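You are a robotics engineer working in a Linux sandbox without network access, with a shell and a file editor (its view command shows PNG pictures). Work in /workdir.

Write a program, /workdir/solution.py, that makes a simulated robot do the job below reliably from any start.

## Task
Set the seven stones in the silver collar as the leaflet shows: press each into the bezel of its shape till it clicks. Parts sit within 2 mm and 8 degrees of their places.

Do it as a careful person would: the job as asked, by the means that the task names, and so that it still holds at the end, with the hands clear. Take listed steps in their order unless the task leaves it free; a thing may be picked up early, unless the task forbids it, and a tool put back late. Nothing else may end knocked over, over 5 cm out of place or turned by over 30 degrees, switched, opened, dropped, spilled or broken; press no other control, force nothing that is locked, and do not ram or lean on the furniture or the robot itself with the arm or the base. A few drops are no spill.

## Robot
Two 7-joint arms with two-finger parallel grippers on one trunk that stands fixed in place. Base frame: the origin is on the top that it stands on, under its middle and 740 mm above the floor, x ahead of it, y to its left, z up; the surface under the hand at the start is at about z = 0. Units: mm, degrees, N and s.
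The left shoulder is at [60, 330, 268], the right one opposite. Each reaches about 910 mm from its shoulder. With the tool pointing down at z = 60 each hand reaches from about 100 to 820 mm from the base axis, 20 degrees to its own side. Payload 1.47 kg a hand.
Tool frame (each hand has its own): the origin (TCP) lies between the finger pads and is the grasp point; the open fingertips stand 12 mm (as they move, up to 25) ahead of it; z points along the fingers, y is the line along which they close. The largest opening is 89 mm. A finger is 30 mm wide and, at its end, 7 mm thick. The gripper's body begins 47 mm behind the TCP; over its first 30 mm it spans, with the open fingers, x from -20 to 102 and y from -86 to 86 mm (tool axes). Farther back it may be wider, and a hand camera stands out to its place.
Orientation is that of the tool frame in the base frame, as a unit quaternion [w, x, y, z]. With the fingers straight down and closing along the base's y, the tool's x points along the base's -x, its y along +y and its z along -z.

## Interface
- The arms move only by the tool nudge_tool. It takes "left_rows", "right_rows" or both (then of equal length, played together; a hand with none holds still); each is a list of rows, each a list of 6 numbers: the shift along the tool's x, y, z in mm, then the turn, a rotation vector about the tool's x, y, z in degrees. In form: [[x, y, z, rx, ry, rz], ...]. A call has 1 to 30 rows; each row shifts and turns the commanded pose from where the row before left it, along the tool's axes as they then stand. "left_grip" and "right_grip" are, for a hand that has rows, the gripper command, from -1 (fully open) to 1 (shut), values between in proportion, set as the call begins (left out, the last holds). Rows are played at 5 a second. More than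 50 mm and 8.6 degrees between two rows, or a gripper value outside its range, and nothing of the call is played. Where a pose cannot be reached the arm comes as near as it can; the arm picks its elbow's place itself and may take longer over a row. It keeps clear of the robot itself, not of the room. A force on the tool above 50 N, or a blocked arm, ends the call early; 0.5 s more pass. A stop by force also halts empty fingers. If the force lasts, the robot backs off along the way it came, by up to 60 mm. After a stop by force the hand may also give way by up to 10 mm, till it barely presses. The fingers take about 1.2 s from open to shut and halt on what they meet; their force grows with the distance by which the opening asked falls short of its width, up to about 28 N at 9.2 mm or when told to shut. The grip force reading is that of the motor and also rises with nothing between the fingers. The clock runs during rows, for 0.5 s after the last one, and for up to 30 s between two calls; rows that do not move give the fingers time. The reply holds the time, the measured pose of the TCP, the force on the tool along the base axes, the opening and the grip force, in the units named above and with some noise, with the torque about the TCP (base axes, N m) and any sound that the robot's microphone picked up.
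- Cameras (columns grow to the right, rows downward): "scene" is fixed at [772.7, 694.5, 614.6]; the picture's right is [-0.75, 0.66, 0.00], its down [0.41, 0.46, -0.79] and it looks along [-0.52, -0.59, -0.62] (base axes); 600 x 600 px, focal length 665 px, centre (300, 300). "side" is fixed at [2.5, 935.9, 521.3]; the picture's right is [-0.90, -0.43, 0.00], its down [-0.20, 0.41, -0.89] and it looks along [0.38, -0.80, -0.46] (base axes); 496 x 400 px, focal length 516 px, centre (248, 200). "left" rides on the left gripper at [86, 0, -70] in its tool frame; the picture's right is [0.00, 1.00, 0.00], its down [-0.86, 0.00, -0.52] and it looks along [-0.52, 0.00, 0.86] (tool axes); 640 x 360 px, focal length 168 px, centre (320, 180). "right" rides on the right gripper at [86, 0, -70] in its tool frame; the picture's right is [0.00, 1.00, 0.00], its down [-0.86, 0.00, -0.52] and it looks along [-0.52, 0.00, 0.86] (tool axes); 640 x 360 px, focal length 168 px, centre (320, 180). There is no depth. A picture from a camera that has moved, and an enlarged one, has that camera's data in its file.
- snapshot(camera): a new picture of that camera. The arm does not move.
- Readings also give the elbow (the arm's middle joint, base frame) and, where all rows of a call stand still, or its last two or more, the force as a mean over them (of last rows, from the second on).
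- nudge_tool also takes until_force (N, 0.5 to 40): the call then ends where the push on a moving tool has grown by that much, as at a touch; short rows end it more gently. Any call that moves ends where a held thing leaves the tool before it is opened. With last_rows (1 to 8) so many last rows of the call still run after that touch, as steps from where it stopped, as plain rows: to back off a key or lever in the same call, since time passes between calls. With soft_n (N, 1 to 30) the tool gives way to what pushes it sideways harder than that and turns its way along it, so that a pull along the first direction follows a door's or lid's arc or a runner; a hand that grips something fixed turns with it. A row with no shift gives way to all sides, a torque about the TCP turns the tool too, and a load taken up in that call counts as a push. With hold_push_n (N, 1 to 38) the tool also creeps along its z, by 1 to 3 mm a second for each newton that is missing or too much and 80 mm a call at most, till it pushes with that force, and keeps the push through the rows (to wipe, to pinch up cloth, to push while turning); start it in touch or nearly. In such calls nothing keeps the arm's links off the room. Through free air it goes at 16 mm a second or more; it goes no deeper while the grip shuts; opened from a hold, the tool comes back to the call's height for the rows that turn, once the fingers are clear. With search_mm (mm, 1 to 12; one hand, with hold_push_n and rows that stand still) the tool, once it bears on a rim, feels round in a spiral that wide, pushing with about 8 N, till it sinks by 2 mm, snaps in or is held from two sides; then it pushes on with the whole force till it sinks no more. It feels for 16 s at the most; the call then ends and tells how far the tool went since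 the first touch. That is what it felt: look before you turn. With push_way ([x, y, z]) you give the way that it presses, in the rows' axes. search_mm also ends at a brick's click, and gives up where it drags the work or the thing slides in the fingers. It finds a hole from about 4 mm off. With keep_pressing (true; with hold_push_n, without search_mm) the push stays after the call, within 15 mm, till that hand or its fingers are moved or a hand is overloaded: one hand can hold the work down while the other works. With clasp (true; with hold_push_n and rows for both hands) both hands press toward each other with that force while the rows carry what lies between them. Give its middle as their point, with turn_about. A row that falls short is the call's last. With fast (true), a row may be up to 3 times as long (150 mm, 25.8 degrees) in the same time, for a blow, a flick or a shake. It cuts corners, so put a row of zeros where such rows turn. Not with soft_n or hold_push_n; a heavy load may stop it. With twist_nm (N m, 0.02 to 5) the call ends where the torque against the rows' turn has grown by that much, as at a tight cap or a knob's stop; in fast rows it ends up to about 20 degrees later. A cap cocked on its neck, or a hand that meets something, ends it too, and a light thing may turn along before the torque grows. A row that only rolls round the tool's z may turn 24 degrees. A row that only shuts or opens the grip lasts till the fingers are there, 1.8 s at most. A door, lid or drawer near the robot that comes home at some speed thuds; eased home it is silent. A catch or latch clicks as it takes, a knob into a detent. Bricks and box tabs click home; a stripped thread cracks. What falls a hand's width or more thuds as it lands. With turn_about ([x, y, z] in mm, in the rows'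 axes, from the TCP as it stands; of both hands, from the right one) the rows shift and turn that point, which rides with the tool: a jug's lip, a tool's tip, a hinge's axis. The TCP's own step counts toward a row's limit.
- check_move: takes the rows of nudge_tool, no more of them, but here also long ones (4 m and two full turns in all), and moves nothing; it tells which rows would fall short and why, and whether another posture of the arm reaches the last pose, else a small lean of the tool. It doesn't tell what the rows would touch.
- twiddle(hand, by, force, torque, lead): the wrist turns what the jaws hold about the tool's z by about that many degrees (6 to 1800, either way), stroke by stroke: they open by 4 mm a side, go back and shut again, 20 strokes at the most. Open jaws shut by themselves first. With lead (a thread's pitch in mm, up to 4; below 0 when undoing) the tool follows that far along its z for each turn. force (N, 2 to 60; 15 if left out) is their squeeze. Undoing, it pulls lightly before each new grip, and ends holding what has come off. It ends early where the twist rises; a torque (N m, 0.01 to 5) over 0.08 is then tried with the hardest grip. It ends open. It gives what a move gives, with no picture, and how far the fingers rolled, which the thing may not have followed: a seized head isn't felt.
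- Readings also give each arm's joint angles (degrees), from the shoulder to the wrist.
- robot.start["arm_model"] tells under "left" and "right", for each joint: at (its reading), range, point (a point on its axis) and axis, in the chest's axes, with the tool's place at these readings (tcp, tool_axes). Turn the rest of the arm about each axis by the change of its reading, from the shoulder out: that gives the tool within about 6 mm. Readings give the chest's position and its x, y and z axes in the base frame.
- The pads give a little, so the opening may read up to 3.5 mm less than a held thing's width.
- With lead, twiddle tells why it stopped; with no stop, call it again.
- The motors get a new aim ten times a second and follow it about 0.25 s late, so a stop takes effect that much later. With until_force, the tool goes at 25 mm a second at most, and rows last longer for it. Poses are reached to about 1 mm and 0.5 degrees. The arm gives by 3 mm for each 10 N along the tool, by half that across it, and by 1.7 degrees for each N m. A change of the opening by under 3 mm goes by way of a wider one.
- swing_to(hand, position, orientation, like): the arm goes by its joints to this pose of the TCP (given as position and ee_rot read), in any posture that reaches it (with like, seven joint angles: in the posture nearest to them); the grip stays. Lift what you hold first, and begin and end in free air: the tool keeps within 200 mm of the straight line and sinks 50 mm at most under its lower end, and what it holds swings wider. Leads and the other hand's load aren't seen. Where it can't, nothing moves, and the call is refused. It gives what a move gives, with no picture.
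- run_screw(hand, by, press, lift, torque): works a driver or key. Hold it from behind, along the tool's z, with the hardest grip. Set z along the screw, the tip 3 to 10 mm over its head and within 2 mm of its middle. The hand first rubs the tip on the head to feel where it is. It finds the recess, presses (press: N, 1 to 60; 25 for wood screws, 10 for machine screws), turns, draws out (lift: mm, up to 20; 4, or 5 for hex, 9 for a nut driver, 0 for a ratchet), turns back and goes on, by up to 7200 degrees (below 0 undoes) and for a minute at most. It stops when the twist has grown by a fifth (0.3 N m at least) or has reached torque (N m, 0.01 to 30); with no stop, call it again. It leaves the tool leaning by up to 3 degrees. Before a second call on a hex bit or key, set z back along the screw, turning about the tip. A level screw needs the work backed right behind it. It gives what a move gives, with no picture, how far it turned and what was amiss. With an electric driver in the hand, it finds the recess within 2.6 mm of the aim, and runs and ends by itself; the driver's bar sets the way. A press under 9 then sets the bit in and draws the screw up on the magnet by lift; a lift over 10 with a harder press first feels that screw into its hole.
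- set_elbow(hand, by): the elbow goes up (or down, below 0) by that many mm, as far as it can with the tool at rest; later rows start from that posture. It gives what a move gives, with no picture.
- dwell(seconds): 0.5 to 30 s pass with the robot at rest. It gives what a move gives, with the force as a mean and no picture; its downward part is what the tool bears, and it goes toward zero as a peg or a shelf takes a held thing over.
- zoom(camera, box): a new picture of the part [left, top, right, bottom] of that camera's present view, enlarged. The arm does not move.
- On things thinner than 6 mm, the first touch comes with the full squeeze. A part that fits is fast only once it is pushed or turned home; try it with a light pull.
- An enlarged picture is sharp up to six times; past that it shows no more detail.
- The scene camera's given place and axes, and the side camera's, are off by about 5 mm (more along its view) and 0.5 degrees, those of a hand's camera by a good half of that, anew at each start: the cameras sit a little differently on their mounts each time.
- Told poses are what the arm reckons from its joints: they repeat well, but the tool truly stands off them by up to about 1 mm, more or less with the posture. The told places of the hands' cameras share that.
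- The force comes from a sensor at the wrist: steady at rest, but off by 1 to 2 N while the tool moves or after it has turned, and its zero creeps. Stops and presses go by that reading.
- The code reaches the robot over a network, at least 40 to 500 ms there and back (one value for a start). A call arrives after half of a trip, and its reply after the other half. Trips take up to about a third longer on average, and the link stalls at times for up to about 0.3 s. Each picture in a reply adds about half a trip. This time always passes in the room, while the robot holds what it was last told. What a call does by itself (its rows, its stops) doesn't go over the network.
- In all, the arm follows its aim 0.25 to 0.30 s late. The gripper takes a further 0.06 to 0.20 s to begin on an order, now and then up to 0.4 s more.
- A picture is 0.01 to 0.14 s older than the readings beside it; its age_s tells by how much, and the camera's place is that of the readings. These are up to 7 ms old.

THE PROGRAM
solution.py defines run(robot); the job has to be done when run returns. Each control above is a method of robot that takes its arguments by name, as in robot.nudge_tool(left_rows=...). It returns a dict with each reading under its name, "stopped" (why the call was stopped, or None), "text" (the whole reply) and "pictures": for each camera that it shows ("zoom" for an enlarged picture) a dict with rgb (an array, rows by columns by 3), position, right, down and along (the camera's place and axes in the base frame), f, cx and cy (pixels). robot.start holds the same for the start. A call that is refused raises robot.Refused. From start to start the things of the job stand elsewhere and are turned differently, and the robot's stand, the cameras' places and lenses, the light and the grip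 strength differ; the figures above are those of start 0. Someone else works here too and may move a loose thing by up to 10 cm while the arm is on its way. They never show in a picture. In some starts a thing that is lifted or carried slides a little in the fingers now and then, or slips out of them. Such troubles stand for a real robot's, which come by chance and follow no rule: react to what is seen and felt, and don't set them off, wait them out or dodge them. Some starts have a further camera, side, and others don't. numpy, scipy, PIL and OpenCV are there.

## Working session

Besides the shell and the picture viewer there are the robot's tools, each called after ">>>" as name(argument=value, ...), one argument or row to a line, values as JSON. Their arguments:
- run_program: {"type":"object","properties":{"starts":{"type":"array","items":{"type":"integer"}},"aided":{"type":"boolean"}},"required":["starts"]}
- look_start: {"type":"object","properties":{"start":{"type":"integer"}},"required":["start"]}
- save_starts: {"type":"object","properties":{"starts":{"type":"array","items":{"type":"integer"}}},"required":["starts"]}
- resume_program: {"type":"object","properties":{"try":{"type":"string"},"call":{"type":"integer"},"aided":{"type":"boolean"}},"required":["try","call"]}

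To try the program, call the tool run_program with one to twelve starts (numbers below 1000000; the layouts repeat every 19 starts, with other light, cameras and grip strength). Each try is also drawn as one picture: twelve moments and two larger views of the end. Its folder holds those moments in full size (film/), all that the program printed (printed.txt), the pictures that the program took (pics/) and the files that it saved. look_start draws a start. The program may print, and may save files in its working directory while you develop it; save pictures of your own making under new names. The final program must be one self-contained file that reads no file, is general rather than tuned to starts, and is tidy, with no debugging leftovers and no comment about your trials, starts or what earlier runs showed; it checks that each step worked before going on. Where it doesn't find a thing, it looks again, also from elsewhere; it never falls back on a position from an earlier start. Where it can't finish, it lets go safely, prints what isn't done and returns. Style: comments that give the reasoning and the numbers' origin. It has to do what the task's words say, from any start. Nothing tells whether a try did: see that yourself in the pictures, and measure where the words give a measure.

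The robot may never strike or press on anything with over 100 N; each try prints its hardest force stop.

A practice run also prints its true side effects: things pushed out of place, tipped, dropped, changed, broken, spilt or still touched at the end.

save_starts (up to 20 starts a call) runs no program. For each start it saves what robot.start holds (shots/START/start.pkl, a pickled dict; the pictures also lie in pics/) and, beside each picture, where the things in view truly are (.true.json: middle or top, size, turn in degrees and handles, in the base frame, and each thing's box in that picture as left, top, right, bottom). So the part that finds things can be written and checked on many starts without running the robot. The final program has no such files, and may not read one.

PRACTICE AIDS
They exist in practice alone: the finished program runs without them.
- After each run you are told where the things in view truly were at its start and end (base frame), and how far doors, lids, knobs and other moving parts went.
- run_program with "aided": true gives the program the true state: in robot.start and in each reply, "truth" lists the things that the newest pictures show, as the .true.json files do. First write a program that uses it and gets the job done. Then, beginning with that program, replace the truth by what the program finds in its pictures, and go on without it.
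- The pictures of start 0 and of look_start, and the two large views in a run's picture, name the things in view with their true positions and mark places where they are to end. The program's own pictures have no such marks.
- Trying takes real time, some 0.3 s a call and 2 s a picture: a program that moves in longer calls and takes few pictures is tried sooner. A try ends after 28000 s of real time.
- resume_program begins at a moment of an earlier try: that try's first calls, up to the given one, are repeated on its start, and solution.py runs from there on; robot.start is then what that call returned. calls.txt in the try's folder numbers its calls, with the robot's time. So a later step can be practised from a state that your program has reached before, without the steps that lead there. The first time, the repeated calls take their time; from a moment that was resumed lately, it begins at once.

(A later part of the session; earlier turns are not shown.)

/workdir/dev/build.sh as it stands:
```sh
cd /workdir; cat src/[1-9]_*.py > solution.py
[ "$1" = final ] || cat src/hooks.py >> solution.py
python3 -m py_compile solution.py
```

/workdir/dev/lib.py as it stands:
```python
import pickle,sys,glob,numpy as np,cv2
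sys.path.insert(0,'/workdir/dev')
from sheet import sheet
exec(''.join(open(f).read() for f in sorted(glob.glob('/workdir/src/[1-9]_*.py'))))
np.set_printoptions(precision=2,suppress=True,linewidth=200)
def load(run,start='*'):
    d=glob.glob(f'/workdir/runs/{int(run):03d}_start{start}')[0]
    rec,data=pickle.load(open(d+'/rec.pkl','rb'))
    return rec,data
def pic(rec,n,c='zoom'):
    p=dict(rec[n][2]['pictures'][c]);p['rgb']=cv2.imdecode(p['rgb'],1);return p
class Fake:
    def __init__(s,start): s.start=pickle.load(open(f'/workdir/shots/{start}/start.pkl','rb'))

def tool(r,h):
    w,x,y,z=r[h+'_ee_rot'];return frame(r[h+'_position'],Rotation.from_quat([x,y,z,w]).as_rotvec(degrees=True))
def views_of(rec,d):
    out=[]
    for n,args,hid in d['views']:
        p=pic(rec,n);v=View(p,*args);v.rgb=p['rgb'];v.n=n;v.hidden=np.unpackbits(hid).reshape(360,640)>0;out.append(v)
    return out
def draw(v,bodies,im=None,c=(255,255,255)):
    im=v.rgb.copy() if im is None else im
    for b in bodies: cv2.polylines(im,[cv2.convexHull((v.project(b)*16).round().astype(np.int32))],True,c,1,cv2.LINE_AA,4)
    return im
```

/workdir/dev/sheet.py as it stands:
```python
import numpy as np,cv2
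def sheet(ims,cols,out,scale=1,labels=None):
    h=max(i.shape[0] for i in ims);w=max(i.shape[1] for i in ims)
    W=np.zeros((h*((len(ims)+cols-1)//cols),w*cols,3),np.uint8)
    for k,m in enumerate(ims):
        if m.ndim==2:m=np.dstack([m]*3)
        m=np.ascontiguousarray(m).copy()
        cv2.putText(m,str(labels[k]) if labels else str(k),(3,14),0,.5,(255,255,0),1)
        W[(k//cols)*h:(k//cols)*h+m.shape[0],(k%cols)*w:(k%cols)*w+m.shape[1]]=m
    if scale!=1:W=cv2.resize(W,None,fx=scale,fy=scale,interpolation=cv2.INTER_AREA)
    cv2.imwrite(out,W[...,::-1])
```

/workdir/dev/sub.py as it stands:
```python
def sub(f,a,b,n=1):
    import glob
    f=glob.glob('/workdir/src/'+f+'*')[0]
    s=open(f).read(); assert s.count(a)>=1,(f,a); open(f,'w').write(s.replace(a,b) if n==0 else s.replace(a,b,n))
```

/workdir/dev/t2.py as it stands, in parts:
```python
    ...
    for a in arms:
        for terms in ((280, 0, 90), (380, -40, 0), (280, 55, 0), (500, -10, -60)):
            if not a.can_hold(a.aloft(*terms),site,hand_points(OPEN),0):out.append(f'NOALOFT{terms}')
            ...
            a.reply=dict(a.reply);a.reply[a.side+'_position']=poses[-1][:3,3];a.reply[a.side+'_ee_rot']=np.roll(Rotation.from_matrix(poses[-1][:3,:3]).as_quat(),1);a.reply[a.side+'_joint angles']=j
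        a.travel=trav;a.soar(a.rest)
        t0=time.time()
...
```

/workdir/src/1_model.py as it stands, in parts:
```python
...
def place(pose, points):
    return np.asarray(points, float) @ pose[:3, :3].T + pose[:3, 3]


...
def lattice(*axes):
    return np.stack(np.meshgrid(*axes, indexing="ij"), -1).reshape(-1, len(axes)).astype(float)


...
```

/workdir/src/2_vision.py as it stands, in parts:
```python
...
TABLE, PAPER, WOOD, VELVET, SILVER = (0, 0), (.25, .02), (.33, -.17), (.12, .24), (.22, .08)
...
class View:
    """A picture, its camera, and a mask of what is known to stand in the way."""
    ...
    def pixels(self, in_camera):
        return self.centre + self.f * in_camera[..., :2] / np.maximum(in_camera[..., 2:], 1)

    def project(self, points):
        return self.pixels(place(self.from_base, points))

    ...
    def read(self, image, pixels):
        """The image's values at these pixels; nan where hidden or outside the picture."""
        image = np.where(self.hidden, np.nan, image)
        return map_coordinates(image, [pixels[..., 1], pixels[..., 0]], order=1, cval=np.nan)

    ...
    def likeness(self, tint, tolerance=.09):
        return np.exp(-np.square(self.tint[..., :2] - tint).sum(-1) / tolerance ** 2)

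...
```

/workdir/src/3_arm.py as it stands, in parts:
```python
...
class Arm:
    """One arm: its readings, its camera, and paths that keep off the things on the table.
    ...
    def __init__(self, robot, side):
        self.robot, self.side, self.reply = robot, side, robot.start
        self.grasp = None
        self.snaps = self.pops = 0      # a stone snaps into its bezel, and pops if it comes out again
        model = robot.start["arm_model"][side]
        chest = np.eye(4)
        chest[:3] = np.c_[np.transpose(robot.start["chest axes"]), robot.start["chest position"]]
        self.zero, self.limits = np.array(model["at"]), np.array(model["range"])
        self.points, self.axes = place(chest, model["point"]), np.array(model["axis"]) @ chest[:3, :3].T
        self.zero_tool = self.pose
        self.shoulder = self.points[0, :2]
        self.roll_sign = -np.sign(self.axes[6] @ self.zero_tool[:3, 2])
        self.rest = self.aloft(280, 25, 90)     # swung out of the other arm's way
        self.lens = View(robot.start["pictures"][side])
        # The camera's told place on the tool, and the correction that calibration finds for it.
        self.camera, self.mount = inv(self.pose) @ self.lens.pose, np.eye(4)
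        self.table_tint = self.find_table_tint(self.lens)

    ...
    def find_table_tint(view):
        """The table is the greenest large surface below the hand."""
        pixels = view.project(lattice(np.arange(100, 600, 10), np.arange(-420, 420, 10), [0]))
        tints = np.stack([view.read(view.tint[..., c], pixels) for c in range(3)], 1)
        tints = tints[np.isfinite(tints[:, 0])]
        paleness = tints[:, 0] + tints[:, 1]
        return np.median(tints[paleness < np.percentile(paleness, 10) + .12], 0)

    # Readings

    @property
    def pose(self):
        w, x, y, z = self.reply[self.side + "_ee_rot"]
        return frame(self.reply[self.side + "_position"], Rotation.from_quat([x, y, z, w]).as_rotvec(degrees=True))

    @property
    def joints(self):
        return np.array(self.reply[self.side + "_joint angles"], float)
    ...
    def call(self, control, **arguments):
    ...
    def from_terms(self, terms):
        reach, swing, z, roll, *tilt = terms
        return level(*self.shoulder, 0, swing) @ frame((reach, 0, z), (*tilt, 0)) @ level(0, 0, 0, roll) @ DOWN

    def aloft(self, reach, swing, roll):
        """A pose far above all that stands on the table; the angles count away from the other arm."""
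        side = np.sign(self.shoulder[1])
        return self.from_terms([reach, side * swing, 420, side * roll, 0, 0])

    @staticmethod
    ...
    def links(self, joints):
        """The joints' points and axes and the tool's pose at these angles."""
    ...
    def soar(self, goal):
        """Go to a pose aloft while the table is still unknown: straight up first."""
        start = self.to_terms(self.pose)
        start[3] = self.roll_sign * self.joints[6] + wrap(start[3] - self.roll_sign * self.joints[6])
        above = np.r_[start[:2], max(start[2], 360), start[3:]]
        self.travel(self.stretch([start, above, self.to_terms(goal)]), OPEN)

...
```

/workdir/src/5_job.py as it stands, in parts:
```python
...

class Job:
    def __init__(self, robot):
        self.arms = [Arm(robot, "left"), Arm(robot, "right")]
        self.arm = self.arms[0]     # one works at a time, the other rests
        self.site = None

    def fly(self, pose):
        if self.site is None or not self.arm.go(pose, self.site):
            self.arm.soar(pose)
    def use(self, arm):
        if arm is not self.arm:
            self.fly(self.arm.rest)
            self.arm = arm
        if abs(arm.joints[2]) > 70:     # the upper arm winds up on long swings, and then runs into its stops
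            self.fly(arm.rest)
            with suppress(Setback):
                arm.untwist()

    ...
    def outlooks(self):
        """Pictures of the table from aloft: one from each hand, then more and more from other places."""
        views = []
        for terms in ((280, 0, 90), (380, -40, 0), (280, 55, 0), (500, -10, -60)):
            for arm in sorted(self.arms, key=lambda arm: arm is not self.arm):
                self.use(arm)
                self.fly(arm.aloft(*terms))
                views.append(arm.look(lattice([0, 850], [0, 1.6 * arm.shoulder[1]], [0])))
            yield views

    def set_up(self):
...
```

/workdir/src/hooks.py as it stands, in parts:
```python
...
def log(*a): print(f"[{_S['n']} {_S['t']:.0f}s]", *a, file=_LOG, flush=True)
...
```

View /workdir/runs/010_start17/film.png

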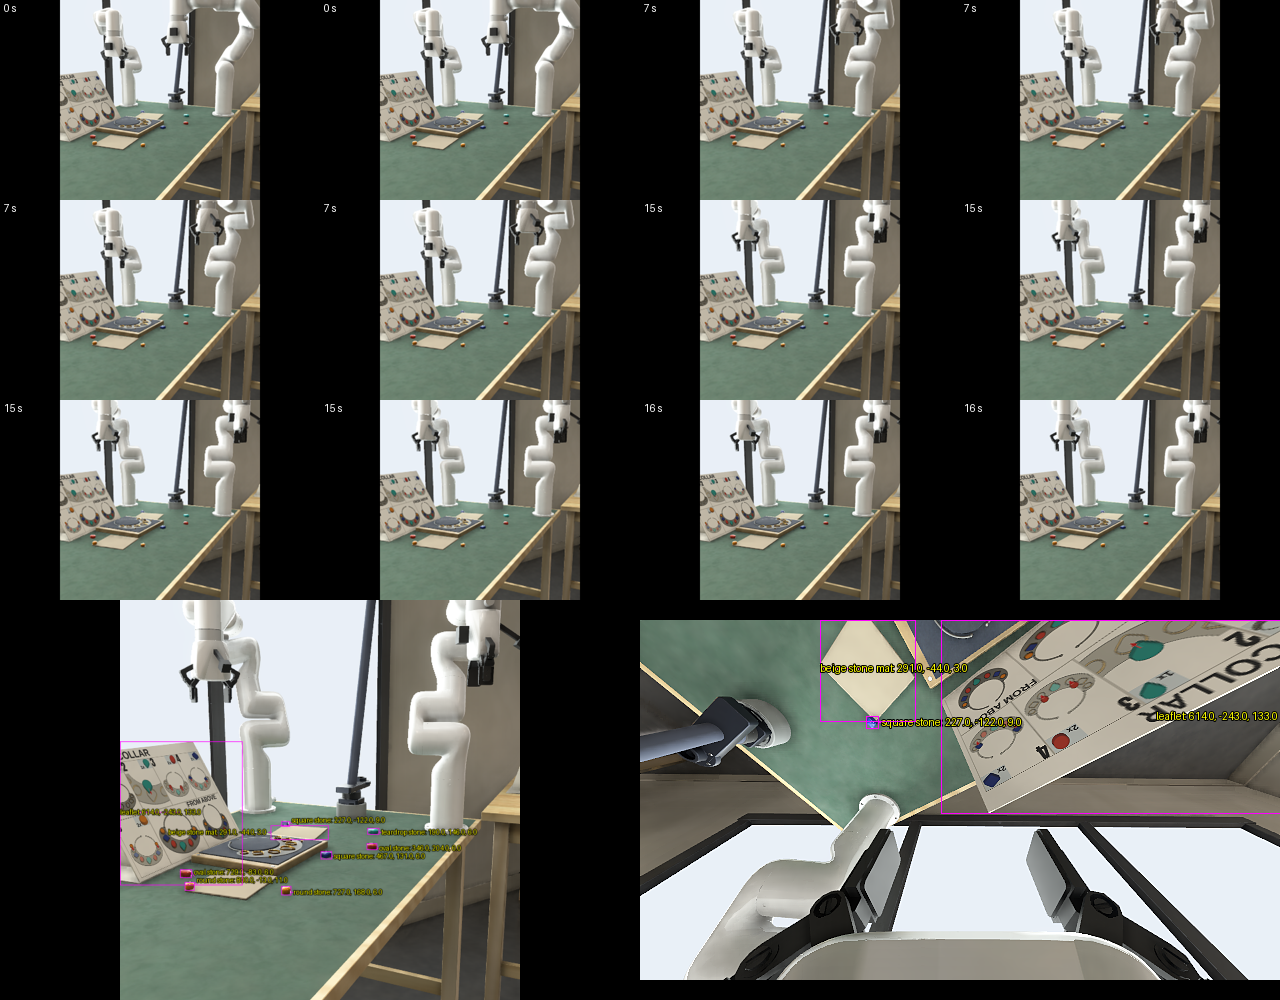

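```bash
cd /workdir/dev && cat > t.py <<'E'
from lib import *
rec,_=load(10,17)
for n in (0,5,6):
    r=rec[n][2];print(r['right_position'],r['right_elbow'],r['right_joint angles'],r.get('stopped'),[ (k,v) for k,v in r.items() if k.startswith('the r')])
for s in range(19):
    r=Fake(s).start;print(s,r['left_position'],r['left_elbow'],round(r['left_joint angles'][6]),'|',r['right_position'],r['right_elbow'],round(r['right_joint angles'][6]),'side' in r['pictures'])
r=Fake(17).start
sheet([cv2.resize(np.asarray(r['pictures'][c]['rgb']),(640,int(640*r['pictures'][c]['rgb'].shape[0]/r['pictures'][c]['rgb'].shape[1])))[:360] for c in r['pictures']],2,'a.png',1)
for c,p in r['pictures'].items(): print(c,p['position'],p['along'])
E
python3 t.py
```

```text
[429.5, -172.0, 296.9] [86.9, -427.0, 548.1] [82.2, -24.9, -49.3, 120.4, -19.2, 77.2, -140.0] None []
[402.4, -243.5, 383.5] [24.0, -419.1, 550.1] [53.2, -27.2, -28.1, 113.5, -13.0, 91.1, -41.1] stopped in row 18 (right hand): the arm was blocked; the commanded pose is now the measured one [('the right forearm leant on something, up to 42 N', '')]
[401.6, -249.4, 384.1] [21.0, -416.0, 550.0] [51.1, -26.9, -27.0, 113.4, -12.8, 91.6, -35.0] stopped in row 4 (right hand): the arm was blocked (forearm on something outside); the commanded pose is now the measured one [('the right forearm leant on something, up to 43 N', '')]
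0 [357.6, 158.7, 330.1] [30.1, 430.8, 547.0] -138 | [418.8, -196.6, 279.9] [79.0, -455.0, 537.0] -139 True
1 [383.8, -77.4, 326.2] [119.8, 258.0, 551.0] -128 | [410.9, -491.8, 292.4] [61.1, -247.9, 553.9] 143 True
2 [368.1, 134.0, 353.9] [42.1, 404.9, 556.1] -139 | [359.8, -153.6, 363.2] [38.9, -428.1, 548.0] -137 True
3 [384.8, 73.0, 350.4] [52.1, 338.0, 565.0] -141 | [364.1, -285.4, 328.7] [23.9, -524.8, 490.0] -140 True
4 [388.8, 48.2, 287.8] [61.9, 321.1, 565.9] -140 | [453.6, -319.0, 258.7] [58.1, -477.9, 525.9] -153 True
5 [398.9, 235.5, 284.9] [2.1, 391.9, 552.9] -157 | [366.4, -137.7, 326.7] [40.2, -412.1, 554.0] -138 True
6 [381.5, 89.5, 363.2] [50.2, 354.0, 565.0] -141 | [354.3, -298.9, 320.5] [13.9, -536.0, 478.0] -140 True
7 [386.3, 63.5, 293.7] [57.0, 333.9, 565.8] -141 | [412.1, -339.8, 279.8] [9.1, -198.9, 530.0] 157 True
8 [374.0, 272.9, 358.6] [22.9, 494.1, 514.0] -144 | [388.1, -52.8, 334.6] [59.9, -326.0, 566.1] -140 True
9 [462.5, 19.2, 284.8] [128.0, 283.9, 554.1] -142 | [382.7, -376.2, 320.7] [1.2, -190.0, 524.0] 150 True
10 [384.4, 72.0, 294.4] [51.1, 338.0, 565.1] -142 | [343.3, -189.0, 349.4] [15.0, -453.9, 535.0] -138 True
11 [373.9, 117.1, 346.4] [48.1, 390.0, 559.0] -139 | [394.0, -243.5, 273.6] [53.1, -499.8, 512.0] -138 True
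12 [353.8, 167.7, 346.6] [25.9, 436.9, 543.9] -138 | [343.6, -187.7, 362.1] [22.0, -457.0, 535.0] -138 True
13 [432.5, 164.5, 279.9] [51.9, 352.9, 565.0] -153 | [427.9, -177.5, 285.1] [85.9, -433.9, 545.9] -140 True
14 [390.9, -22.9, 360.7] [101.9, 286.9, 559.8] -133 | [68.6, -730.4, 320.9] [53.9, -303.8, 563.9] 92 True
15 [455.0, 84.8, 275.5] [94.0, 308.0, 563.0] -148 | [354.0, -298.0, 331.0] [19.2, -538.2, 477.0] -139 True
16 [430.5, 169.8, 285.9] [48.0, 357.1, 563.9] -153 | [413.5, -208.2, 303.6] [74.9, -465.9, 531.9] -138 True
17 [358.7, 157.0, 362.2] [45.9, 439.0, 544.9] -135 | [429.5, -172.0, 296.9] [86.9, -427.0, 548.1] -140 True
18 [463.0, 18.9, 363.9] [131.0, 282.0, 553.0] -141 | [484.7, -411.7, 317.8] [83.0, -268.1, 557.9] 158 True
scene [1587.   665.3  368.6] [-0.88 -0.44 -0.17]
right [ 343.1 -171.6  366.3] [ 0.52  0.   -0.86]
left [272.2 157.1 431.5] [ 0.52 -0.   -0.86]
side [ 691.   499.7 1348.2] [-0.21 -0.33 -0.92]
```

View /workdir/dev/a.png

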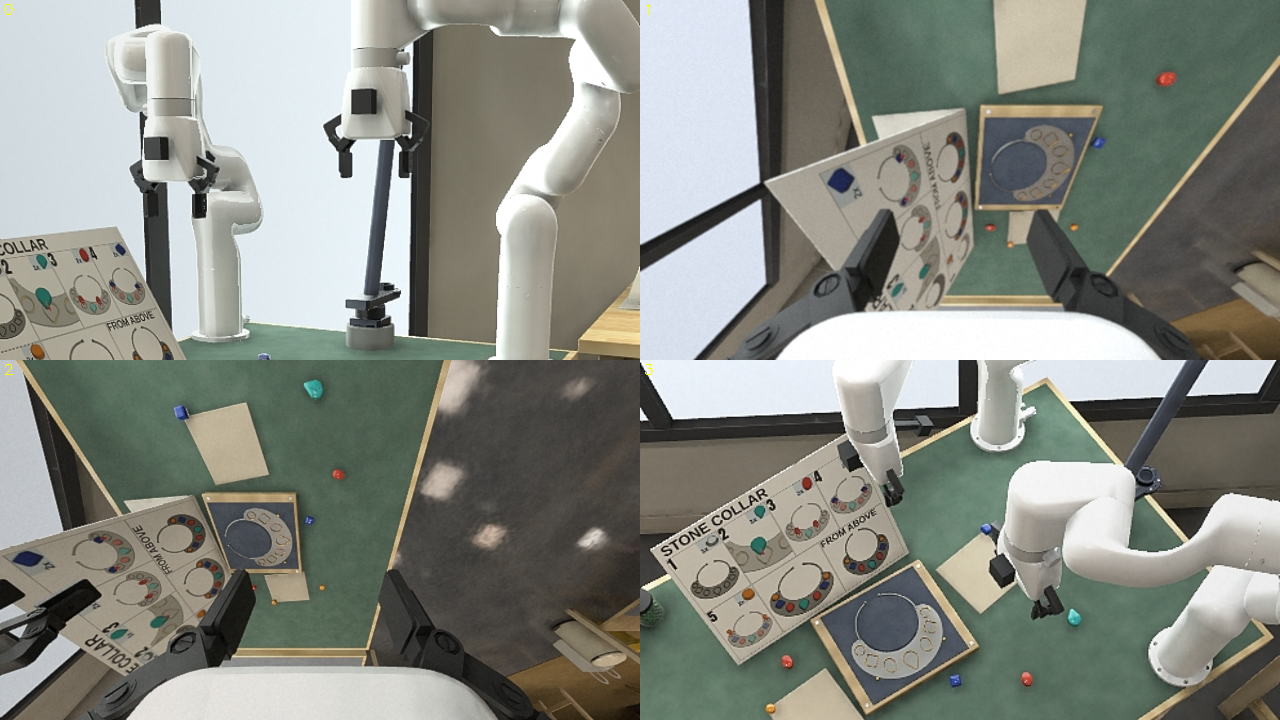

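```bash
cd /workdir/dev && cat > t.py <<'E'
from lib import *
rec,_=load(10,17)
R=Fake(17);a=Arm(R,'right')
def show(q):
    P,A,T=a.links(np.array(q,float));print(np.round(q),'elbow',P[3],'ax',A[3],'+-',(P[3]+100*A[3]),(P[3]-100*A[3]),'w',P[4],P[5])
for n in (0,5,6): show(rec[n][2]['right_joint angles'])
q=np.array(rec[0][2]['right_joint angles'])
for i in range(60):
    P,A,T=a.links(q);J=np.vstack([np.cross(A,T[:3,3]-P).T/200,A.T]);v=np.linalg.svd(J)[2][-1];q=q+v*np.sign(v[2])*1.3
    if i%12==11: show(q)
ims=[]
g=lattice(np.arange(1300,-400,-8),np.arange(1200,-1200,-8),[0])
for s in range(19):
    r=Fake(s).start;out=np.zeros((len(g),3),np.uint8)
    for c in ('scene','side','left','right'):
        p=r['pictures'][c];v=View(p);C=place(v.from_base,g);px=v.pixels(C).round().astype(int);h,w=v.hidden.shape
        ok=(C[:,2]>50)&(px[:,0]>=0)&(px[:,0]<w)&(px[:,1]>=0)&(px[:,1]<(h if c[0]=='s' else 300))
        if c=='left':ok&=g[:,1]>0
        if c=='right':ok&=g[:,1]<0
        out[ok]=np.asarray(p['rgb'])[px[ok,1],px[ok,0]]
    im=out.reshape(-1,300,3).copy()
    for y in (-330,330): cv2.circle(im,(int((1200-y)/8),int((1300-60)/8)),5,(255,0,0),-1)
    ims.append(im)
sheet(ims,5,'a.png',1)
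E
python3 t.py
```

```text
[  82.  -25.  -49.  120.  -19.   77. -140.] elbow [  86.76 -426.98  548.25] ax [-0.55  0.77  0.32] +- [  31.49 -350.    580.17] [ 142.03 -503.96  516.32] w [ 371.11 -220.9   543.58] [ 371.11 -220.9   543.58]
[ 53. -27. -28. 114. -13.  91. -41.] elbow [  24.08 -419.17  549.83] ax [-0.46  0.86  0.22] +- [ -21.46 -332.78  571.37] [  69.62 -505.56  528.29] w [ 334.32 -275.81  630.74] [ 334.32 -275.81  630.74]
[ 51. -27. -27. 113. -13.  92. -35.] elbow [  21.33 -415.77  550.52] ax [-0.44  0.87  0.21] +- [ -22.58 -328.3   571.07] [  65.25 -503.23  529.97] w [ 333.95 -277.9   631.83] [ 333.95 -277.9   631.83]
[  72.  -21.  -41.  121.  -14.   76. -145.] elbow [  71.62 -404.55  556.04] ax [-0.51  0.82  0.23] +- [  20.13 -322.08  579.47] [ 123.1  -487.01  532.61] w [ 367.68 -216.06  543.22] [ 367.68 -216.06  543.22]
[  60.  -18.  -32.  121.  -10.   75. -148.] elbow [  60.57 -385.89  560.46] ax [-0.48  0.86  0.17] +- [  12.4  -299.83  577.01] [ 108.75 -471.94  543.91] w [ 365.2  -211.97  542.94] [ 365.2  -211.97  542.94]
[  49.  -16.  -23.  121.   -7.   74. -151.] elbow [  52.18 -370.13  562.93] ax [-0.45  0.89  0.11] +- [   6.91 -281.62  573.78] [  97.46 -458.63  552.08] w [ 363.33 -208.49  542.73] [ 363.33 -208.49  542.73]
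[  38.  -15.  -13.  121.   -4.   74. -154.] elbow [  45.4  -356.19  564.23] ax [-0.43  0.9   0.06] +- [   2.78 -265.92  570.12] [  88.02 -446.46  558.35] w [ 361.84 -205.37  542.57] [ 361.84 -205.37  542.57]
[  26.  -15.   -3.  121.   -1.   74. -156.] elbow [  39.56 -343.14  564.75] ax [-0.4   0.92  0.01] +- [  -0.5  -251.53  566.06] [  79.63 -434.76  563.45] w [ 360.58 -202.44  542.44] [ 360.58 -202.44  542.44]
```

View /workdir/dev/a.png

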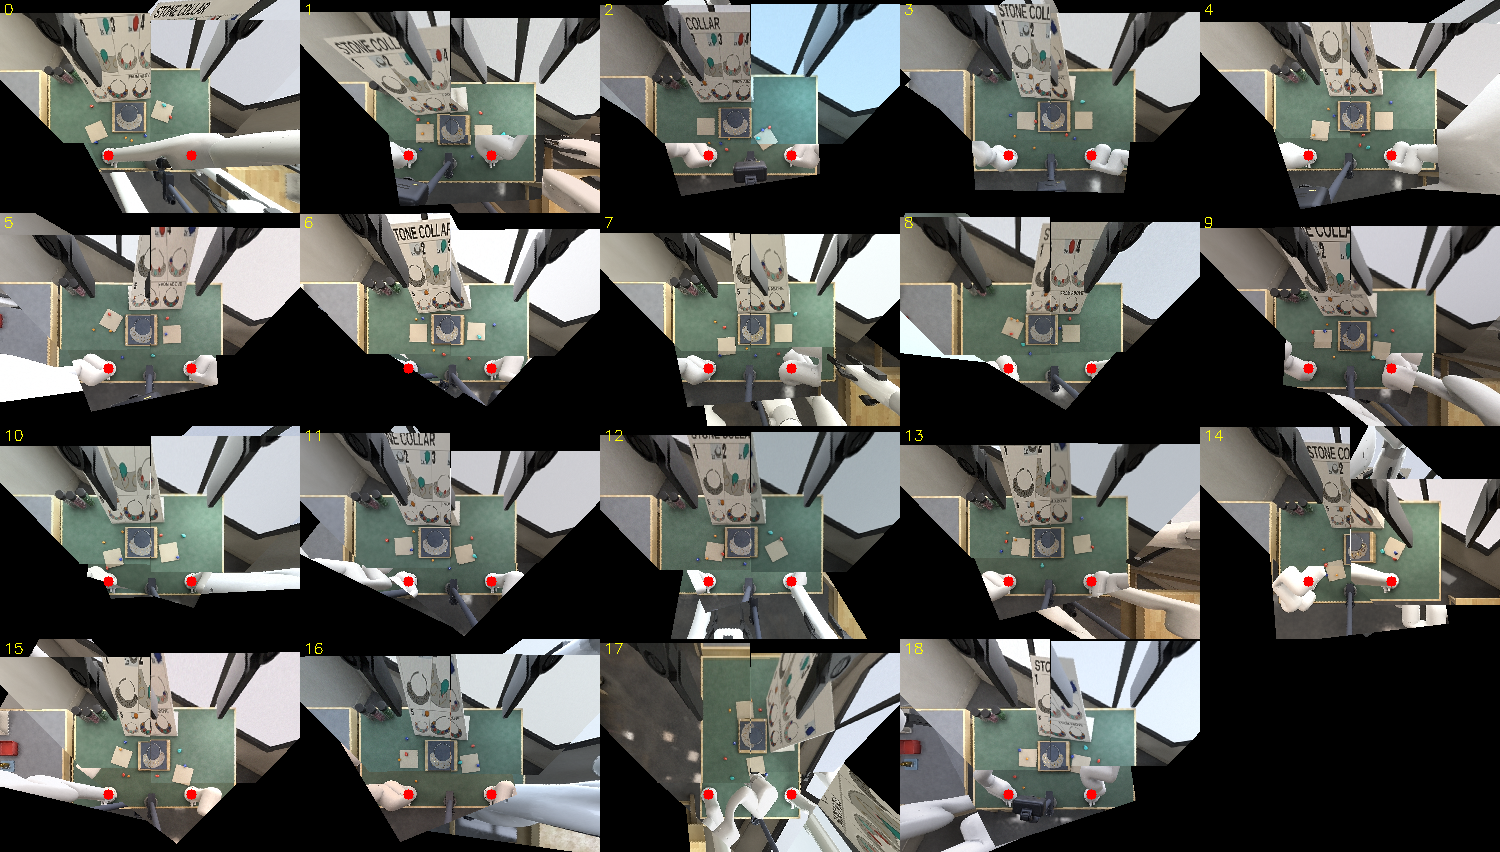

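```bash
cd /workdir/dev && cat > e.py <<'E'
from sub import sub
sub('5','class Job:','''PUSH = 7    # N: a stone clicks at about 4; much more makes the collar creep


class Job:''')
sub('3','''        self.rest = self.aloft(280, 25, 90)     # swung out of the other arm's way
''','''        self.berth = 0      # how far it may swing out of the other arm's way
''')
sub('3','''    # Readings
''','''    def note_room(self, view):
        """The arm swings outward only over more table: past its edge there may be a wall."""
        beside = lattice(np.arange(100, 500, 10), [self.shoulder[1] + 180 * np.sign(self.shoulder[1])], [0])
        if np.mean(view.read(view.likeness(TABLE), view.project(beside)) > .4) > .3:
            self.berth = 25

    # Readings
''')
sub('3','''    def aloft(self, reach, swing, roll):
        """A pose far above all that stands on the table; the angles count away from the other arm."""
        side = np.sign(self.shoulder[1])
        return self.from_terms([reach, side * swing, 420, side * roll, 0, 0])
''','''    def aloft(self, reach=280, swing=0, roll=90):
        """A pose far above all that stands on the table, by default the one to rest in.

        The angles count away from the other arm, the swing from the arm's berth.
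        """
        side = np.sign(self.shoulder[1])
        return self.from_terms([reach, side * (self.berth + swing), 420, side * roll, 0, 0])
''')
sub('3','''        """Go to a pose aloft while the table is still unknown: straight up first."""
''','''        """Go to a pose aloft while the room is still unknown: elbow up, then straight up."""
        with suppress(Setback):
            self.reply = self.call("set_elbow", hand=self.side, by=100)
''')
sub('5','arm.rest','arm.aloft()',0)
sub('5','((280, 0, 90), (380, -40, 0), (280, 55, 0), (500, -10, -60))','((280, 0, 90), (380, -60, 0), (280, 0, 0), (500, -35, -60))')
sub('5','''1.6 * arm.shoulder[1]], [0])))
''','''1.6 * arm.shoulder[1]], [0])))
                arm.note_room(views[-1])
''')
E
python3 e.py; sed -i 's/a.soar(a.rest)/a.travel(a.stretch([a.to_terms(a.pose),a.to_terms(a.aloft())]));a.reply[a.side+"_joint angles"]=a.posture(a.aloft(),a.easy_joints(a.to_terms(a.aloft())),site)/; s/((280, 0, 90), (380, -40, 0), (280, 55, 0), (500, -10, -60))/((280, 0, 90), (380, -60, 0), (280, 0, 0), (500, -35, -60))/' t2.py; cat > t.py <<'E'
from lib import *
for run,s in ((7,0),(7,2),(7,6),(10,17),(10,1),(10,8)):
    rec,_=load(run,s);R=Fake(s)
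    for n in range(9):
        if n<len(rec) and rec[n][0]=='zoom':
            a=Arm(R,rec[n][1]['camera']);v=View(pic(rec,n),a.table_tint)
            b=lattice(np.arange(100, 500, 10), [a.shoulder[1] + 180 * np.sign(a.shoulder[1])], [0]);x=v.read(v.likeness(TABLE),v.project(b))
            print(s,a.side,np.mean(x>.4),np.isfinite(x).mean(),np.nanmedian(x).round(2))
E
python3 t.py; python3 -m pyflakes --version; which ruff flake8 pylint
```

```text
0 left 0.85 1.0 0.97
0 right 0.0 1.0 0.0
2 left 1.0 1.0 0.96
2 right 1.0 1.0 0.97
6 left 1.0 1.0 0.97
6 right 1.0 1.0 0.95
17 left 0.0 1.0 0.0
1 left 1.0 1.0 0.96
1 right 1.0 1.0 0.97
8 left 1.0 1.0 0.96
8 right 1.0 1.0 0.96
python3.13: No module named pyflakes
which: no ruff in (/usr/local/sbin:/usr/local/bin:/usr/sbin:/usr/bin:/sbin:/bin)
which: no flake8 in (/usr/local/sbin:/usr/local/bin:/usr/sbin:/usr/bin:/sbin:/bin)
which: no pylint in (/usr/local/sbin:/usr/local/bin:/usr/sbin:/usr/bin:/sbin:/bin)
```

```bash
cd /workdir && cat > dev/lint.py <<'E'
import ast,builtins,re,glob
src=''.join(open(f).read() for f in sorted(glob.glob('/workdir/src/[1-9]_*.py')))
import dis,types
g={};exec(src,g)
def walk(c):
    for i in dis.get_instructions(c):
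        if i.opname=='LOAD_GLOBAL' and i.argval not in g and not hasattr(builtins,i.argval): print('UNDEFINED',i.argval,c.co_name)
    for k in c.co_consts:
        if isinstance(k,types.CodeType): walk(k)
walk(compile(src,'s','exec'))
t=ast.parse(src)
defs={n.name for n in ast.walk(t) if isinstance(n,(ast.FunctionDef,ast.ClassDef))}|{n.attr for n in ast.walk(t) if isinstance(n,ast.Attribute) and isinstance(n.ctx,ast.Store)}|{n.target.id for n in ast.walk(t) if isinstance(n,ast.AnnAssign)}|{'CORNER','CELLS'}
for n in ast.walk(t):
    if isinstance(n,ast.Attribute):
        o=n.value;o=o.id if isinstance(o,ast.Name) else o.attr if isinstance(o,ast.Attribute) else ''
        if o in('self','arm','site','job','grasp','view','stone','seat') and n.attr not in defs: print('ATTR?',o,n.attr,n.lineno)
for d in sorted(defs|set(g)):
    if not d.startswith('__') and d!='run' and len(re.findall(r'\b'+d+r'\b',src))<2: print('UNUSED',d)
for i,l in enumerate(src.split('\n')):
    if len(l)>120: print('LONG',i+1,l[:60])
E
echo 'python3 dev/lint.py' >> dev/build.sh; bash dev/build.sh
```

```text
LONG 1382                         if not view.stone_mask(seat.kind)[vi
```

>>> run_program(
  starts=[2,17,1,8],
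  aided=true,
)

```text
start 2: the program ran to its end; ended at 607 s after 373 calls; force stops 0; side effects: none; picture: runs/011_start2/film.png
truly, at the start (base frame, mm): teardrop stone middle [201.0, -63.0, 11.0], turned -12.0 degrees; oval stone middle [104.0, 192.0, 6.0], turned -17.0 degrees; oval stone middle [285.0, -149.0, 10.0], turned 52.0 degrees; square stone middle [153.0, 237.0, 6.0], turned -55.0 degrees; square stone middle [265.0, -96.0, 10.0], turned 33.0 degrees; round stone middle [157.0, 329.0, 6.0], turned 81.0 degrees; round stone middle [189.0, 169.0, 6.0], turned 112.0 degrees; silver collar middle [313.0, 120.0, 25.0], turned -90.0 degrees; leaflet middle [580.0, 189.0, 133.0], turned -90.0 degrees; beige stone mat middle [193.0, -120.0, 3.0], turned -58.0 degrees; beige stone mat middle [290.0, 355.0, 3.0], turned -90.0 degrees
truly, at the end (base frame, mm): teardrop stone middle [247.0, 121.0, 31.0], turned -90.0 degrees; oval stone middle [261.0, 162.0, 31.0], turned 86.0 degrees; oval stone middle [261.0, 80.0, 31.0], turned 93.0 degrees; square stone middle [290.0, 188.0, 31.0], turned 1.0 degrees; square stone middle [288.0, 54.0, 31.0], turned 2.0 degrees; round stone middle [322.0, 197.0, 31.0], turned 86.0 degrees; round stone middle [320.0, 44.0, 31.0], turned 78.0 degrees; beige stone mat middle [290.0, 355.0, 3.0], turned -90.0 degrees
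Trying again: the oval stone has not clicked.
Trying again: the round stone is not where it was expected.
All seven stones are set.

start 17: the program ran to its end; ended at 47 s after 26 calls; force stops 0; side effects: none; picture: runs/011_start17/film.png
truly, at the start (base frame, mm): teardrop stone middle [190.0, 146.0, 6.0], turned -20.0 degrees; oval stone middle [729.0, -83.0, 6.0], turned 177.0 degrees; oval stone middle [346.0, 204.0, 6.0], turned -16.0 degrees; square stone middle [467.0, 131.0, 6.0], turned -64.0 degrees; square stone middle [227.0, -122.0, 9.0], turned 57.0 degrees; round stone middle [727.0, 168.0, 6.0], turned 173.0 degrees; round stone middle [800.0, -13.0, 11.0], turned -88.0 degrees; leaflet middle [614.0, -243.0, 133.0], turned -175.0 degrees; silver collar middle [520.0, -13.0, 25.0], turned 180.0 degrees; beige stone mat middle [291.0, -44.0, 3.0], turned -170.0 degrees
truly, at the end (base frame, mm): teardrop stone middle [190.0, 146.0, 6.0], turned -20.0 degrees; oval stone middle [729.0, -83.0, 6.0], turned 177.0 degrees; oval stone middle [346.0, 204.0, 6.0], turned -16.0 degrees; square stone middle [467.0, 131.0, 6.0], turned -64.0 degrees; square stone middle [227.0, -122.0, 9.0], turned 57.0 degrees; round stone middle [727.0, 168.0, 6.0], turned 173.0 degrees; round stone middle [800.0, -13.0, 11.0], turned -88.0 degrees; leaflet middle [614.0, -243.0, 133.0], turned -175.0 degrees; beige stone mat middle [291.0, -44.0, 3.0], turned -170.0 degrees; silver collar middle [520.0, -13.0, 25.0], turned 180.0 degrees
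Not done: the right arm did not get there (stopped in row 23 (right hand): the arm was blocked (forearm on something outside); the commanded pose is now the measured one). Not set: teardrop, oval, oval, square, square, round, round.

start 1: the program ran to its end; ended at 509 s after 364 calls; force stops 0; side effects: none; picture: runs/011_start1/film.png
truly, at the start (base frame, mm): teardrop stone middle [237.0, -420.0, 6.0], turned -162.0 degrees; oval stone middle [343.0, 257.0, 6.0], turned -119.0 degrees; oval stone middle [403.0, -244.0, 6.0], turned 134.0 degrees; square stone middle [115.0, 240.0, 6.0], turned 159.0 degrees; square stone middle [56.0, -173.0, 6.0], turned 52.0 degrees; round stone middle [233.0, 219.0, 11.0], turned -56.0 degrees; round stone middle [315.0, 176.0, 9.0], turned 34.0 degrees; leaflet middle [494.0, 77.0, 133.0], turned -85.0 degrees; silver collar middle [263.0, -30.0, 25.0], turned -90.0 degrees; beige stone mat middle [240.0, -265.0, 3.0], turned -90.0 degrees
truly, at the end (base frame, mm): teardrop stone middle [197.0, -27.0, 31.0], turned -91.0 degrees; oval stone middle [212.0, 13.0, 31.0], turned -95.0 degrees; oval stone middle [210.0, -69.0, 31.0], turned 87.0 degrees; square stone middle [241.0, 38.0, 31.0], turned 175.0 degrees; square stone middle [237.0, -96.0, 31.0], turned 87.0 degrees; round stone middle [268.0, -106.0, 31.0], turned -79.0 degrees; round stone middle [273.0, 47.0, 31.0], turned 135.0 degrees
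All seven stones are set.

start 8: the program ran to its end; ended at 571 s after 343 calls; force stops 0; side effects: none; picture: runs/011_start8/film.png
truly, at the start (base frame, mm): teardrop stone middle [254.0, 222.0, 6.0], turned 141.0 degrees; oval stone middle [335.0, 312.0, 11.0], turned -164.0 degrees; oval stone middle [456.0, -154.0, 6.0], turned 90.0 degrees; square stone middle [179.0, 163.0, 6.0], turned 74.0 degrees; square stone middle [381.0, -73.0, 6.0], turned 172.0 degrees; round stone middle [453.0, 310.0, 11.0], turned 137.0 degrees; round stone middle [437.0, 263.0, 11.0], turned 114.0 degrees; leaflet middle [592.0, -20.0, 133.0], turned -90.0 degrees; silver collar middle [363.0, 70.0, 25.0], turned -90.0 degrees; beige stone mat middle [340.0, -165.0, 3.0], turned -90.0 degrees; beige stone mat middle [383.0, 300.0, 3.0], turned -113.0 degrees
truly, at the end (base frame, mm): teardrop stone middle [297.0, 71.0, 31.0], turned -89.0 degrees; oval stone middle [311.0, 111.0, 31.0], turned -92.0 degrees; oval stone middle [311.0, 30.0, 31.0], turned 88.0 degrees; square stone middle [338.0, 3.0, 31.0], turned 88.0 degrees; square stone middle [339.0, 137.0, 31.0], turned 91.0 degrees; round stone middle [371.0, 146.0, 31.0], turned 145.0 degrees; round stone middle [370.0, -6.0, 31.0], turned 85.0 degrees; beige stone mat middle [383.0, 300.0, 3.0], turned -113.0 degrees
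Trying again: the oval stone is not where it was expected.
All seven stones are set.
```

```bash
cd /workdir; cat > dev/pr <<'E'
#!/bin/bash
# pr run start : presses and sounds in brief
f=$(printf "/workdir/runs/%03d_start$2/log.txt" $1)
grep -h 'hold_push\|heard\|\] goal\|SETBACK\|\] SET ' $f | grep -v 'SETBACK in advance' | python3 -c "
import sys,re
o=''
for l in sys.stdin:
    n=l.split()[0][1:]
    if '] goal' in l: g=[float(x) for x in re.findall(r'-?\d+\.?\d*',l.split('goal')[1])];o+=f'\n{n}:'
    elif 'SET' in l: o+=' '+l.split('] ',1)[1].strip()
    else:
        p=re.search(r'\[(-?[\d.]+), (-?[\d.]+), (-?[\d.]+)\] F',l);h=re.search(r\"heard': '([^']*)\",l)
        k='srch' if 'search' in l else 'tip' if ' w 0.' in l or ' w -0.' in l else 'push' if 'hold_push' in l else 'mv'
        d=[round(float(a)-b,1) for a,b in zip(p.groups(),g)] if p else ''
        o+=f' {k}'+(str(d).replace(' ','') if k in('push','srch') else p.group(3) if k=='tip' else '')+(' '+h.group(1).upper() if h else '')
print(o.strip())"
E
chmod +x dev/pr; for s in 2 1 8; do dev/pr 11 $s; done; dev/lg 11 17 0 30 | cut -c1-170
```

```text
62: push[0.5,0.0,0.0] SNAP tip61.3 SET teardrop 0 1 0
91: push[0.1,0.4,0.4] SNAP mv POP tip61.2 SNAP tip77.2 POP tip61.1 tip61.1 SETBACK in press_home the oval stone has not clicked tip61.1 SNAP SET oval 2 1 0
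162: push[-0.2,-0.5,0.3] SNAP tip61.2 SET oval 1 1 0
193: push[-0.5,-0.2,1.7] tip61.2 SNAP SET square 4 1 0
245: push[0.0,0.2,0.0] SNAP tip61.2 SET square 3 1 0
295: push[0.4,-0.2,0.2] SNAP tip61.1 SET round 6 1 0
358: push[-0.1,-0.0,0.3] SNAP tip60.9 SET round 5 1 0
79: push[0.8,-0.0,0.0] SNAP tip61.1 SET teardrop 0 1 0
131: push[0.0,-0.6,0.1] SNAP mv POP tip61.1 SNAP SET oval 1 2 1
162: push[-0.3,-0.0,-0.1] SNAP tip61.4 SET oval 2 1 0
214: push[-0.6,-1.3,2.5] srch[2.2,1.2,0.1] SNAP tip61.3 SET square 3 1 0
267: push[0.4,0.4,3.9] srch[-0.7,0.4,0.1] SNAP tip61.3 SET square 4 1 0
320: push[0.2,-0.5,0.6] SNAP tip61.3 SET round 6 1 0
349: push[-0.0,-0.2,-0.4] SNAP tip61.3 SET round 5 1 0
77: push[0.1,-0.6,0.2] SNAP tip61.4 SET teardrop 0 1 0
106: push[0.1,-0.0,-0.3] SNAP tip61.3 SET oval 1 1 0
164: push[0.1,0.1,0.3] SNAP tip61.4 SET oval 2 1 0
216: push[0.3,0.6,0.1] SNAP tip61.5 SET square 4 1 0
268: push[-0.1,1.2,-0.2] SNAP tip61.4 SET square 3 1 0
299: push[-0.5,-0.4,-0.1] SNAP tip61.5 SET round 5 1 0
328: push[-0.3,0.3,0.3] SNAP tip61.3 SET round 6 1 0
[1 1s] . set_e l 0 {by: 100} [358.7, 157.0, 362.1] F [0.4, -0.2, -0.3] w 88.7 q [58, -28, -21, 119, -10, 87, -140] {left : row 1}
[2 8s] . l 30 {left: -1.0} [349.2, 302.8, 409.6] F [-0.8, 1.7, 1.7] w 88.7 q [2, -33, 2, 117, 1, 96, 46] 
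[3 10s] . l 7 {left: -1.0} [340.7, 329.5, 420.1] F [-0.8, 0.9, 1.1] w 88.7 q [-12, -35, 7, 116, 4, 99, 85] 
[5 11s] . set_e l 0 {by: 100} [340.6, 329.5, 420.4] F [-1.2, 1.3, 1.4] w 88.7 q [-12, -35, 7, 116, 4, 99, 85] {left : row 1}
[6 12s] . l 3 {left: -1.0} [339.5, 330.4, 420.5] F [-0.8, 1.2, 1.5] w 88.7 q [-12, -35, 7, 116, 4, 99, 84] 
[7 14s] . set_e r 0 {by: 100} [429.4, -172.3, 296.6] F [0.0, 0.1, 0.0] w 88.7 q [46, -16, -21, 121, -6, 74, -152] {right: row 1}
[8 21s] . r 30 {right: -1.0} [364.3, -305.1, 408.9] F [-4.4, -0.9, -1.6] w 88.7 q [1, -31, 2, 115, 1, 96, 37] 
[9 23s] . r 8 {right: -1.0} [339.5, -329.4, 420.1] F [-3.4, -0.5, -1.0] w 88.7 q [-12, -35, 7, 116, 4, 99, 84] 
[10 23s] match [515. -17.89 24. ] -88.3 2.32 cpu 0.4
[10 23s] match [ 605.44 -164.22 24. ] 85.2 1.2 cpu 0.3
[10 23s] match [ 426.19 -219.56 24. ] 158.4 0.95 cpu 0.3
[10 23s] match [ 614.34 -147.93 0. ] -85.3 0.51 cpu 0.3
[10 23s] leaflet err [ 8.33 -1.1 0. ] -0.3
[12 29s] . r 16 {right: -1.0} [501.6, 53.4, 113.4] F [-3.6, -0.9, -1.1] w 88.7 q [16, 32, 30, 97, -18, 56, 125] 
[15 32s] . r 11 {right: -1.0} [473.8, 13.2, 115.6] F [-4.6, -0.7, -1.1] w 88.7 q [-1, 27, 45, 109, -24, 53, 54] 
[18 35s] . r 10 {right: -1.0} [502.5, -21.7, 115.6] F [-4.0, -0.2, -1.5] w 88.7 q [-16, 35, 58, 108, -35, 58, -14] 
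[21 38s] . r 11 {right: -1.0} [547.1, -6.3, 114.2] F [-1.4, -0.2, 0.1] w 88.7 q [-14, 50, 65, 94, -48, 68, -86] 
[22 38s] gold [ 0.76 6.34 -1.52 -1.04 2.42 -0.02 0.21 -0.4 -0.24] 0.78
[22 38s] calib True right [519.35 50. 24. ] -89.83 [-1.04 2.42 -0.02 0.21 -0.4 -0.24]
[24 45s] . r 30 {right: -1.0} [438.9, -253.4, 326.3] F [-4.5, -0.8, -1.5] w 88.7 q [-112, 28, 136, 119, -20, 82, 45] {stopp: the arm was blocked (forearm on something out
[24 45s] SETBACK in calibrate the right arm did not get there (stopped in row 23 (right hand): the arm was blocked (forearm on something outside))
[26 47s] . r 11 {right: -1.0} [430.7, -261.2, 335.0] F [-4.5, -1.0, -1.1] w 88.7 q [-114, 30, 138, 119, -20, 84, 52] {stopp: the arm was blocked (forearm on something out
[26 47s] end real 48 cpu 3
```

```bash
cd /workdir && dev/lg 11 2 91 120 | sed 's/q \[[^]]*\]//' | grep -v 'gold\|stones' | cut -c1-150; dev/lg 11 1 134 141 | sed 's/q \[[^]]*\]//' | cut -c1-150; grep -B4 -A12 'not where' runs/011_start2/log.txt | sed 's/  */ /g; s/q \[[^]]*\]//' | cut -c1-150
```

```text
[91 165s] RECHECK ((-5.3), ([-0.19, 0.14, -0. ]), oval [234.7 79.56 51.76] yaw -5.5 tilt 0.2 | err [-0.3 -0.44 0.76] dyaw -6.5 truetilt 1) 0.74
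[91 165s] goal [261.16 79.18 54.14]
[92 168s] . r 6 [260.9, 79.0, 63.0] F [-0.7, 0.1, -0.8] w 20.0  
[93 169s] . r 3 [261.5, 79.4, 59.6] F [-0.5, 0.2, -0.7] w 20.0  
[94 172s] . r 8 {hold_push_n: 7} [261.3, 79.6, 54.5] F [-2.4, -3.1, 6.6] w 20.0  {heard: snap}
[95 174s] . r 1 {right: 0.44} [261.3, 79.5, 54.4] F [-0.6, 0.0, -0.2] w 24.4  {heard: pop}
[96 175s] . r 3 [260.8, 79.3, 77.3] F [-0.4, 0.1, -0.7] w 24.4  
[97 177s] . r 1 {right: 1.0} [261.0, 79.3, 78.1] F [-0.4, -0.1, -0.8] w 0.0  
[99 178s] . r 2 {right: 1.0} [260.8, 79.2, 68.7] F [-0.7, 0.0, -0.4] w 0.0  
[100 181s] . r 8 {hold_push_n: 7} [261.3, 79.7, 61.2] F [-1.4, -2.4, 5.1] w 0.0  {heard: snap}
[101 182s] . r 2 [260.4, 79.2, 77.2] F [-0.3, 0.0, -0.4] w 0.0  {heard: pop}
[102 184s] . r 1 {right: 1.0} [260.5, 79.3, 77.2] F [-0.3, -0.1, -0.3] w 0.0  
[104 186s] . r 3 {right: 1.0} [252.2, 120.0, 69.1] F [-0.7, 0.1, -0.4] w 0.0  
[105 188s] . r 8 {hold_push_n: 7} [252.4, 119.7, 61.1] F [-2.1, -3.4, 6.9] w 0.0  
[106 191s] . r 8 {hold_push_n: 17.5} [252.4, 119.8, 61.1] F [-4.2, -8.8, 17.7] w 0.0  
[107 192s] . r 2 [251.3, 119.9, 72.0] F [-0.7, 0.5, -0.5] w 0.0  
[107 192s] SETBACK in press_home the oval stone has not clicked
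[107 192s] SETBACK in advance the oval stone has not clicked
[108 194s] . r 2 [252.2, 120.5, 79.9] F [-0.3, -0.2, -0.4] w 0.0  
[110 196s] . r 4 {right: -1.0} [274.0, 84.8, 101.7] F [-0.8, 0.2, -0.6] w 86.0  
[114 200s] . r 11 {right: -1.0} [258.2, 94.6, 99.1] F [-0.9, 1.0, -0.9] w 88.8  
[115 200s] STONE oval [260.18 79. 30.3 ] yaw 0.3 tilt 0.0 | err [-0.82 -0. 0.3 ] dyaw -2.7 truetilt 0 cpu 0.3
[116 204s] . r 1 {right: 1.0} [258.1, 94.5, 99.0] F [-0.8, 0.8, -0.7] w 0.0  
[118 206s] . r 2 {right: 1.0} [259.5, 78.9, 69.1] F [-0.7, 0.8, -0.8] w 0.0  
[119 208s] . r 8 {hold_push_n: 7} [259.8, 79.2, 61.1] F [-2.5, -2.9, 7.4] w 0.0  {heard: snap}
[120 210s] . r 2 [259.8, 78.7, 77.6] F [-0.5, 0.9, -0.9] w 0.0  
[120 210s] SET oval 2 1 0
[134 194s] . l 8 {hold_push_n: 7} [210.9, 10.3, 53.8] F [-3.2, 1.8, 8.1] w 20.0  {heard: snap}
[135 196s] . l 1 {left: 0.44} [210.8, 10.4, 53.7] F [-0.4, -0.2, -0.2] w 24.5  {heard: pop}
[136 197s] . l 3 [211.1, 10.2, 76.9] F [-0.4, 0.3, -0.2] w 24.5  
[137 198s] . l 1 {left: 1.0} [211.0, 10.2, 76.8] F [-0.4, 0.3, -0.1] w 0.0  
[139 200s] . l 2 {left: 1.0} [210.6, 9.4, 69.8] F [0.1, 0.3, -0.2] w 0.0  
[140 202s] . l 8 {hold_push_n: 7} [211.1, 9.3, 61.1] F [-1.0, 2.2, 6.0] w 0.0  {heard: snap}
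[141 203s] . l 2 [210.1, 10.0, 77.8] F [-0.1, -0.1, -0.3] w 0.0  
[141 203s] SET oval 1 2 1
[305 505s] . nudge l 2 [319.4, 43.8, 78.0] F [0.1, -0.2, -0.2] w 0.0  
[305 505s] SET round 6 1 0
[307 509s] . nudge l 11 {'left_grip': -1.0} [172.5, 311.2, 80.9] F [0.3, 0.0, 0.0] w 88.8  
[308 509s] stones 0 
[308 509s] SETBACK in advance the round stone is not where it was expected
[310 514s] . nudge l 18 {'left_grip': -1.0} [313.0, 448.0, 421.3] F [0.2, -0.7, 0.1] w 88.8  
[313 517s] . nudge l 2 {'left_grip': -1.0} [313.8, 448.5, 419.8] F [0.2, -0.5, 0.4] w 88.8  
[315 518s] . nudge r 2 {'right_grip': -1.0} [313.4, -448.3, 419.7] F [0.0, 0.2, -0.8] w 88.3  
[316 518s] stones 1 ro(156,330) w7 e3
[318 521s] . nudge r 2 {'right_grip': -1.0} [314.3, -449.0, 420.9] F [-0.1, 0.1, -0.6] w 88.3  
[320 524s] . nudge l 11 {'left_grip': -1.0} [201.7, 368.0, 98.0] F [0.2, 0.1, 0.2] w 88.8  
[321 524s] stones 1 ro(163,333) w19 e8
[324 529s] . nudge l 9 {'left_grip': -1.0} [177.1, 328.8, 80.1] F [0.1, 0.2, 0.1] w 88.8  
[325 529s] edges [ 3.9 2.44 3.47 0.3 -0.19 0. ] 0.98
[325 529s] edges [ 3.85 -0.99 2.95 -4.53 -3.31 0. ] 0.76
[325 529s] edges [ 4.12 2.2 3.23 0.54 -0.49 -0. ] 0.93
[325 529s] edges [-0.18 -0.02 -0.15 0. -0. 0. ] 0.98
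```

```bash
cd /workdir/dev && cat > zs.py <<'E'
from lib import *
# zs.py run:start:call ... : zoom pictures side by side
ims=[];lab=[];C={}
for a in sys.argv[1:]:
    r,s,n=a.split(':')
    if (r,s) not in C: C[r,s]=load(r,s)[0]
    ims.append(pic(C[r,s],int(n))['rgb']);lab.append(a)
sheet(ims,2,'/workdir/dev/a.png',1,lab)
E
grep -B1 -A8 'not where' ../runs/011_start8/log.txt | grep 'stones' | cut -c1-200; python3 zs.py 11:2:308 11:2:91
```

```text
[124 215s] stones 5 ov(445,-237) w33 e4, sq(384,-79) w15 e7, ro(452,310) w18 e2, ro(437,263) w17 e2, sq(183,161) w30 e5
[127 218s] stones 5 ov(446,-237) w27 e5, sq(384,-79) w15 e7, ro(452,310) w18 e2, ro(437,263) w17 e2, sq(183,161) w30 e5
```

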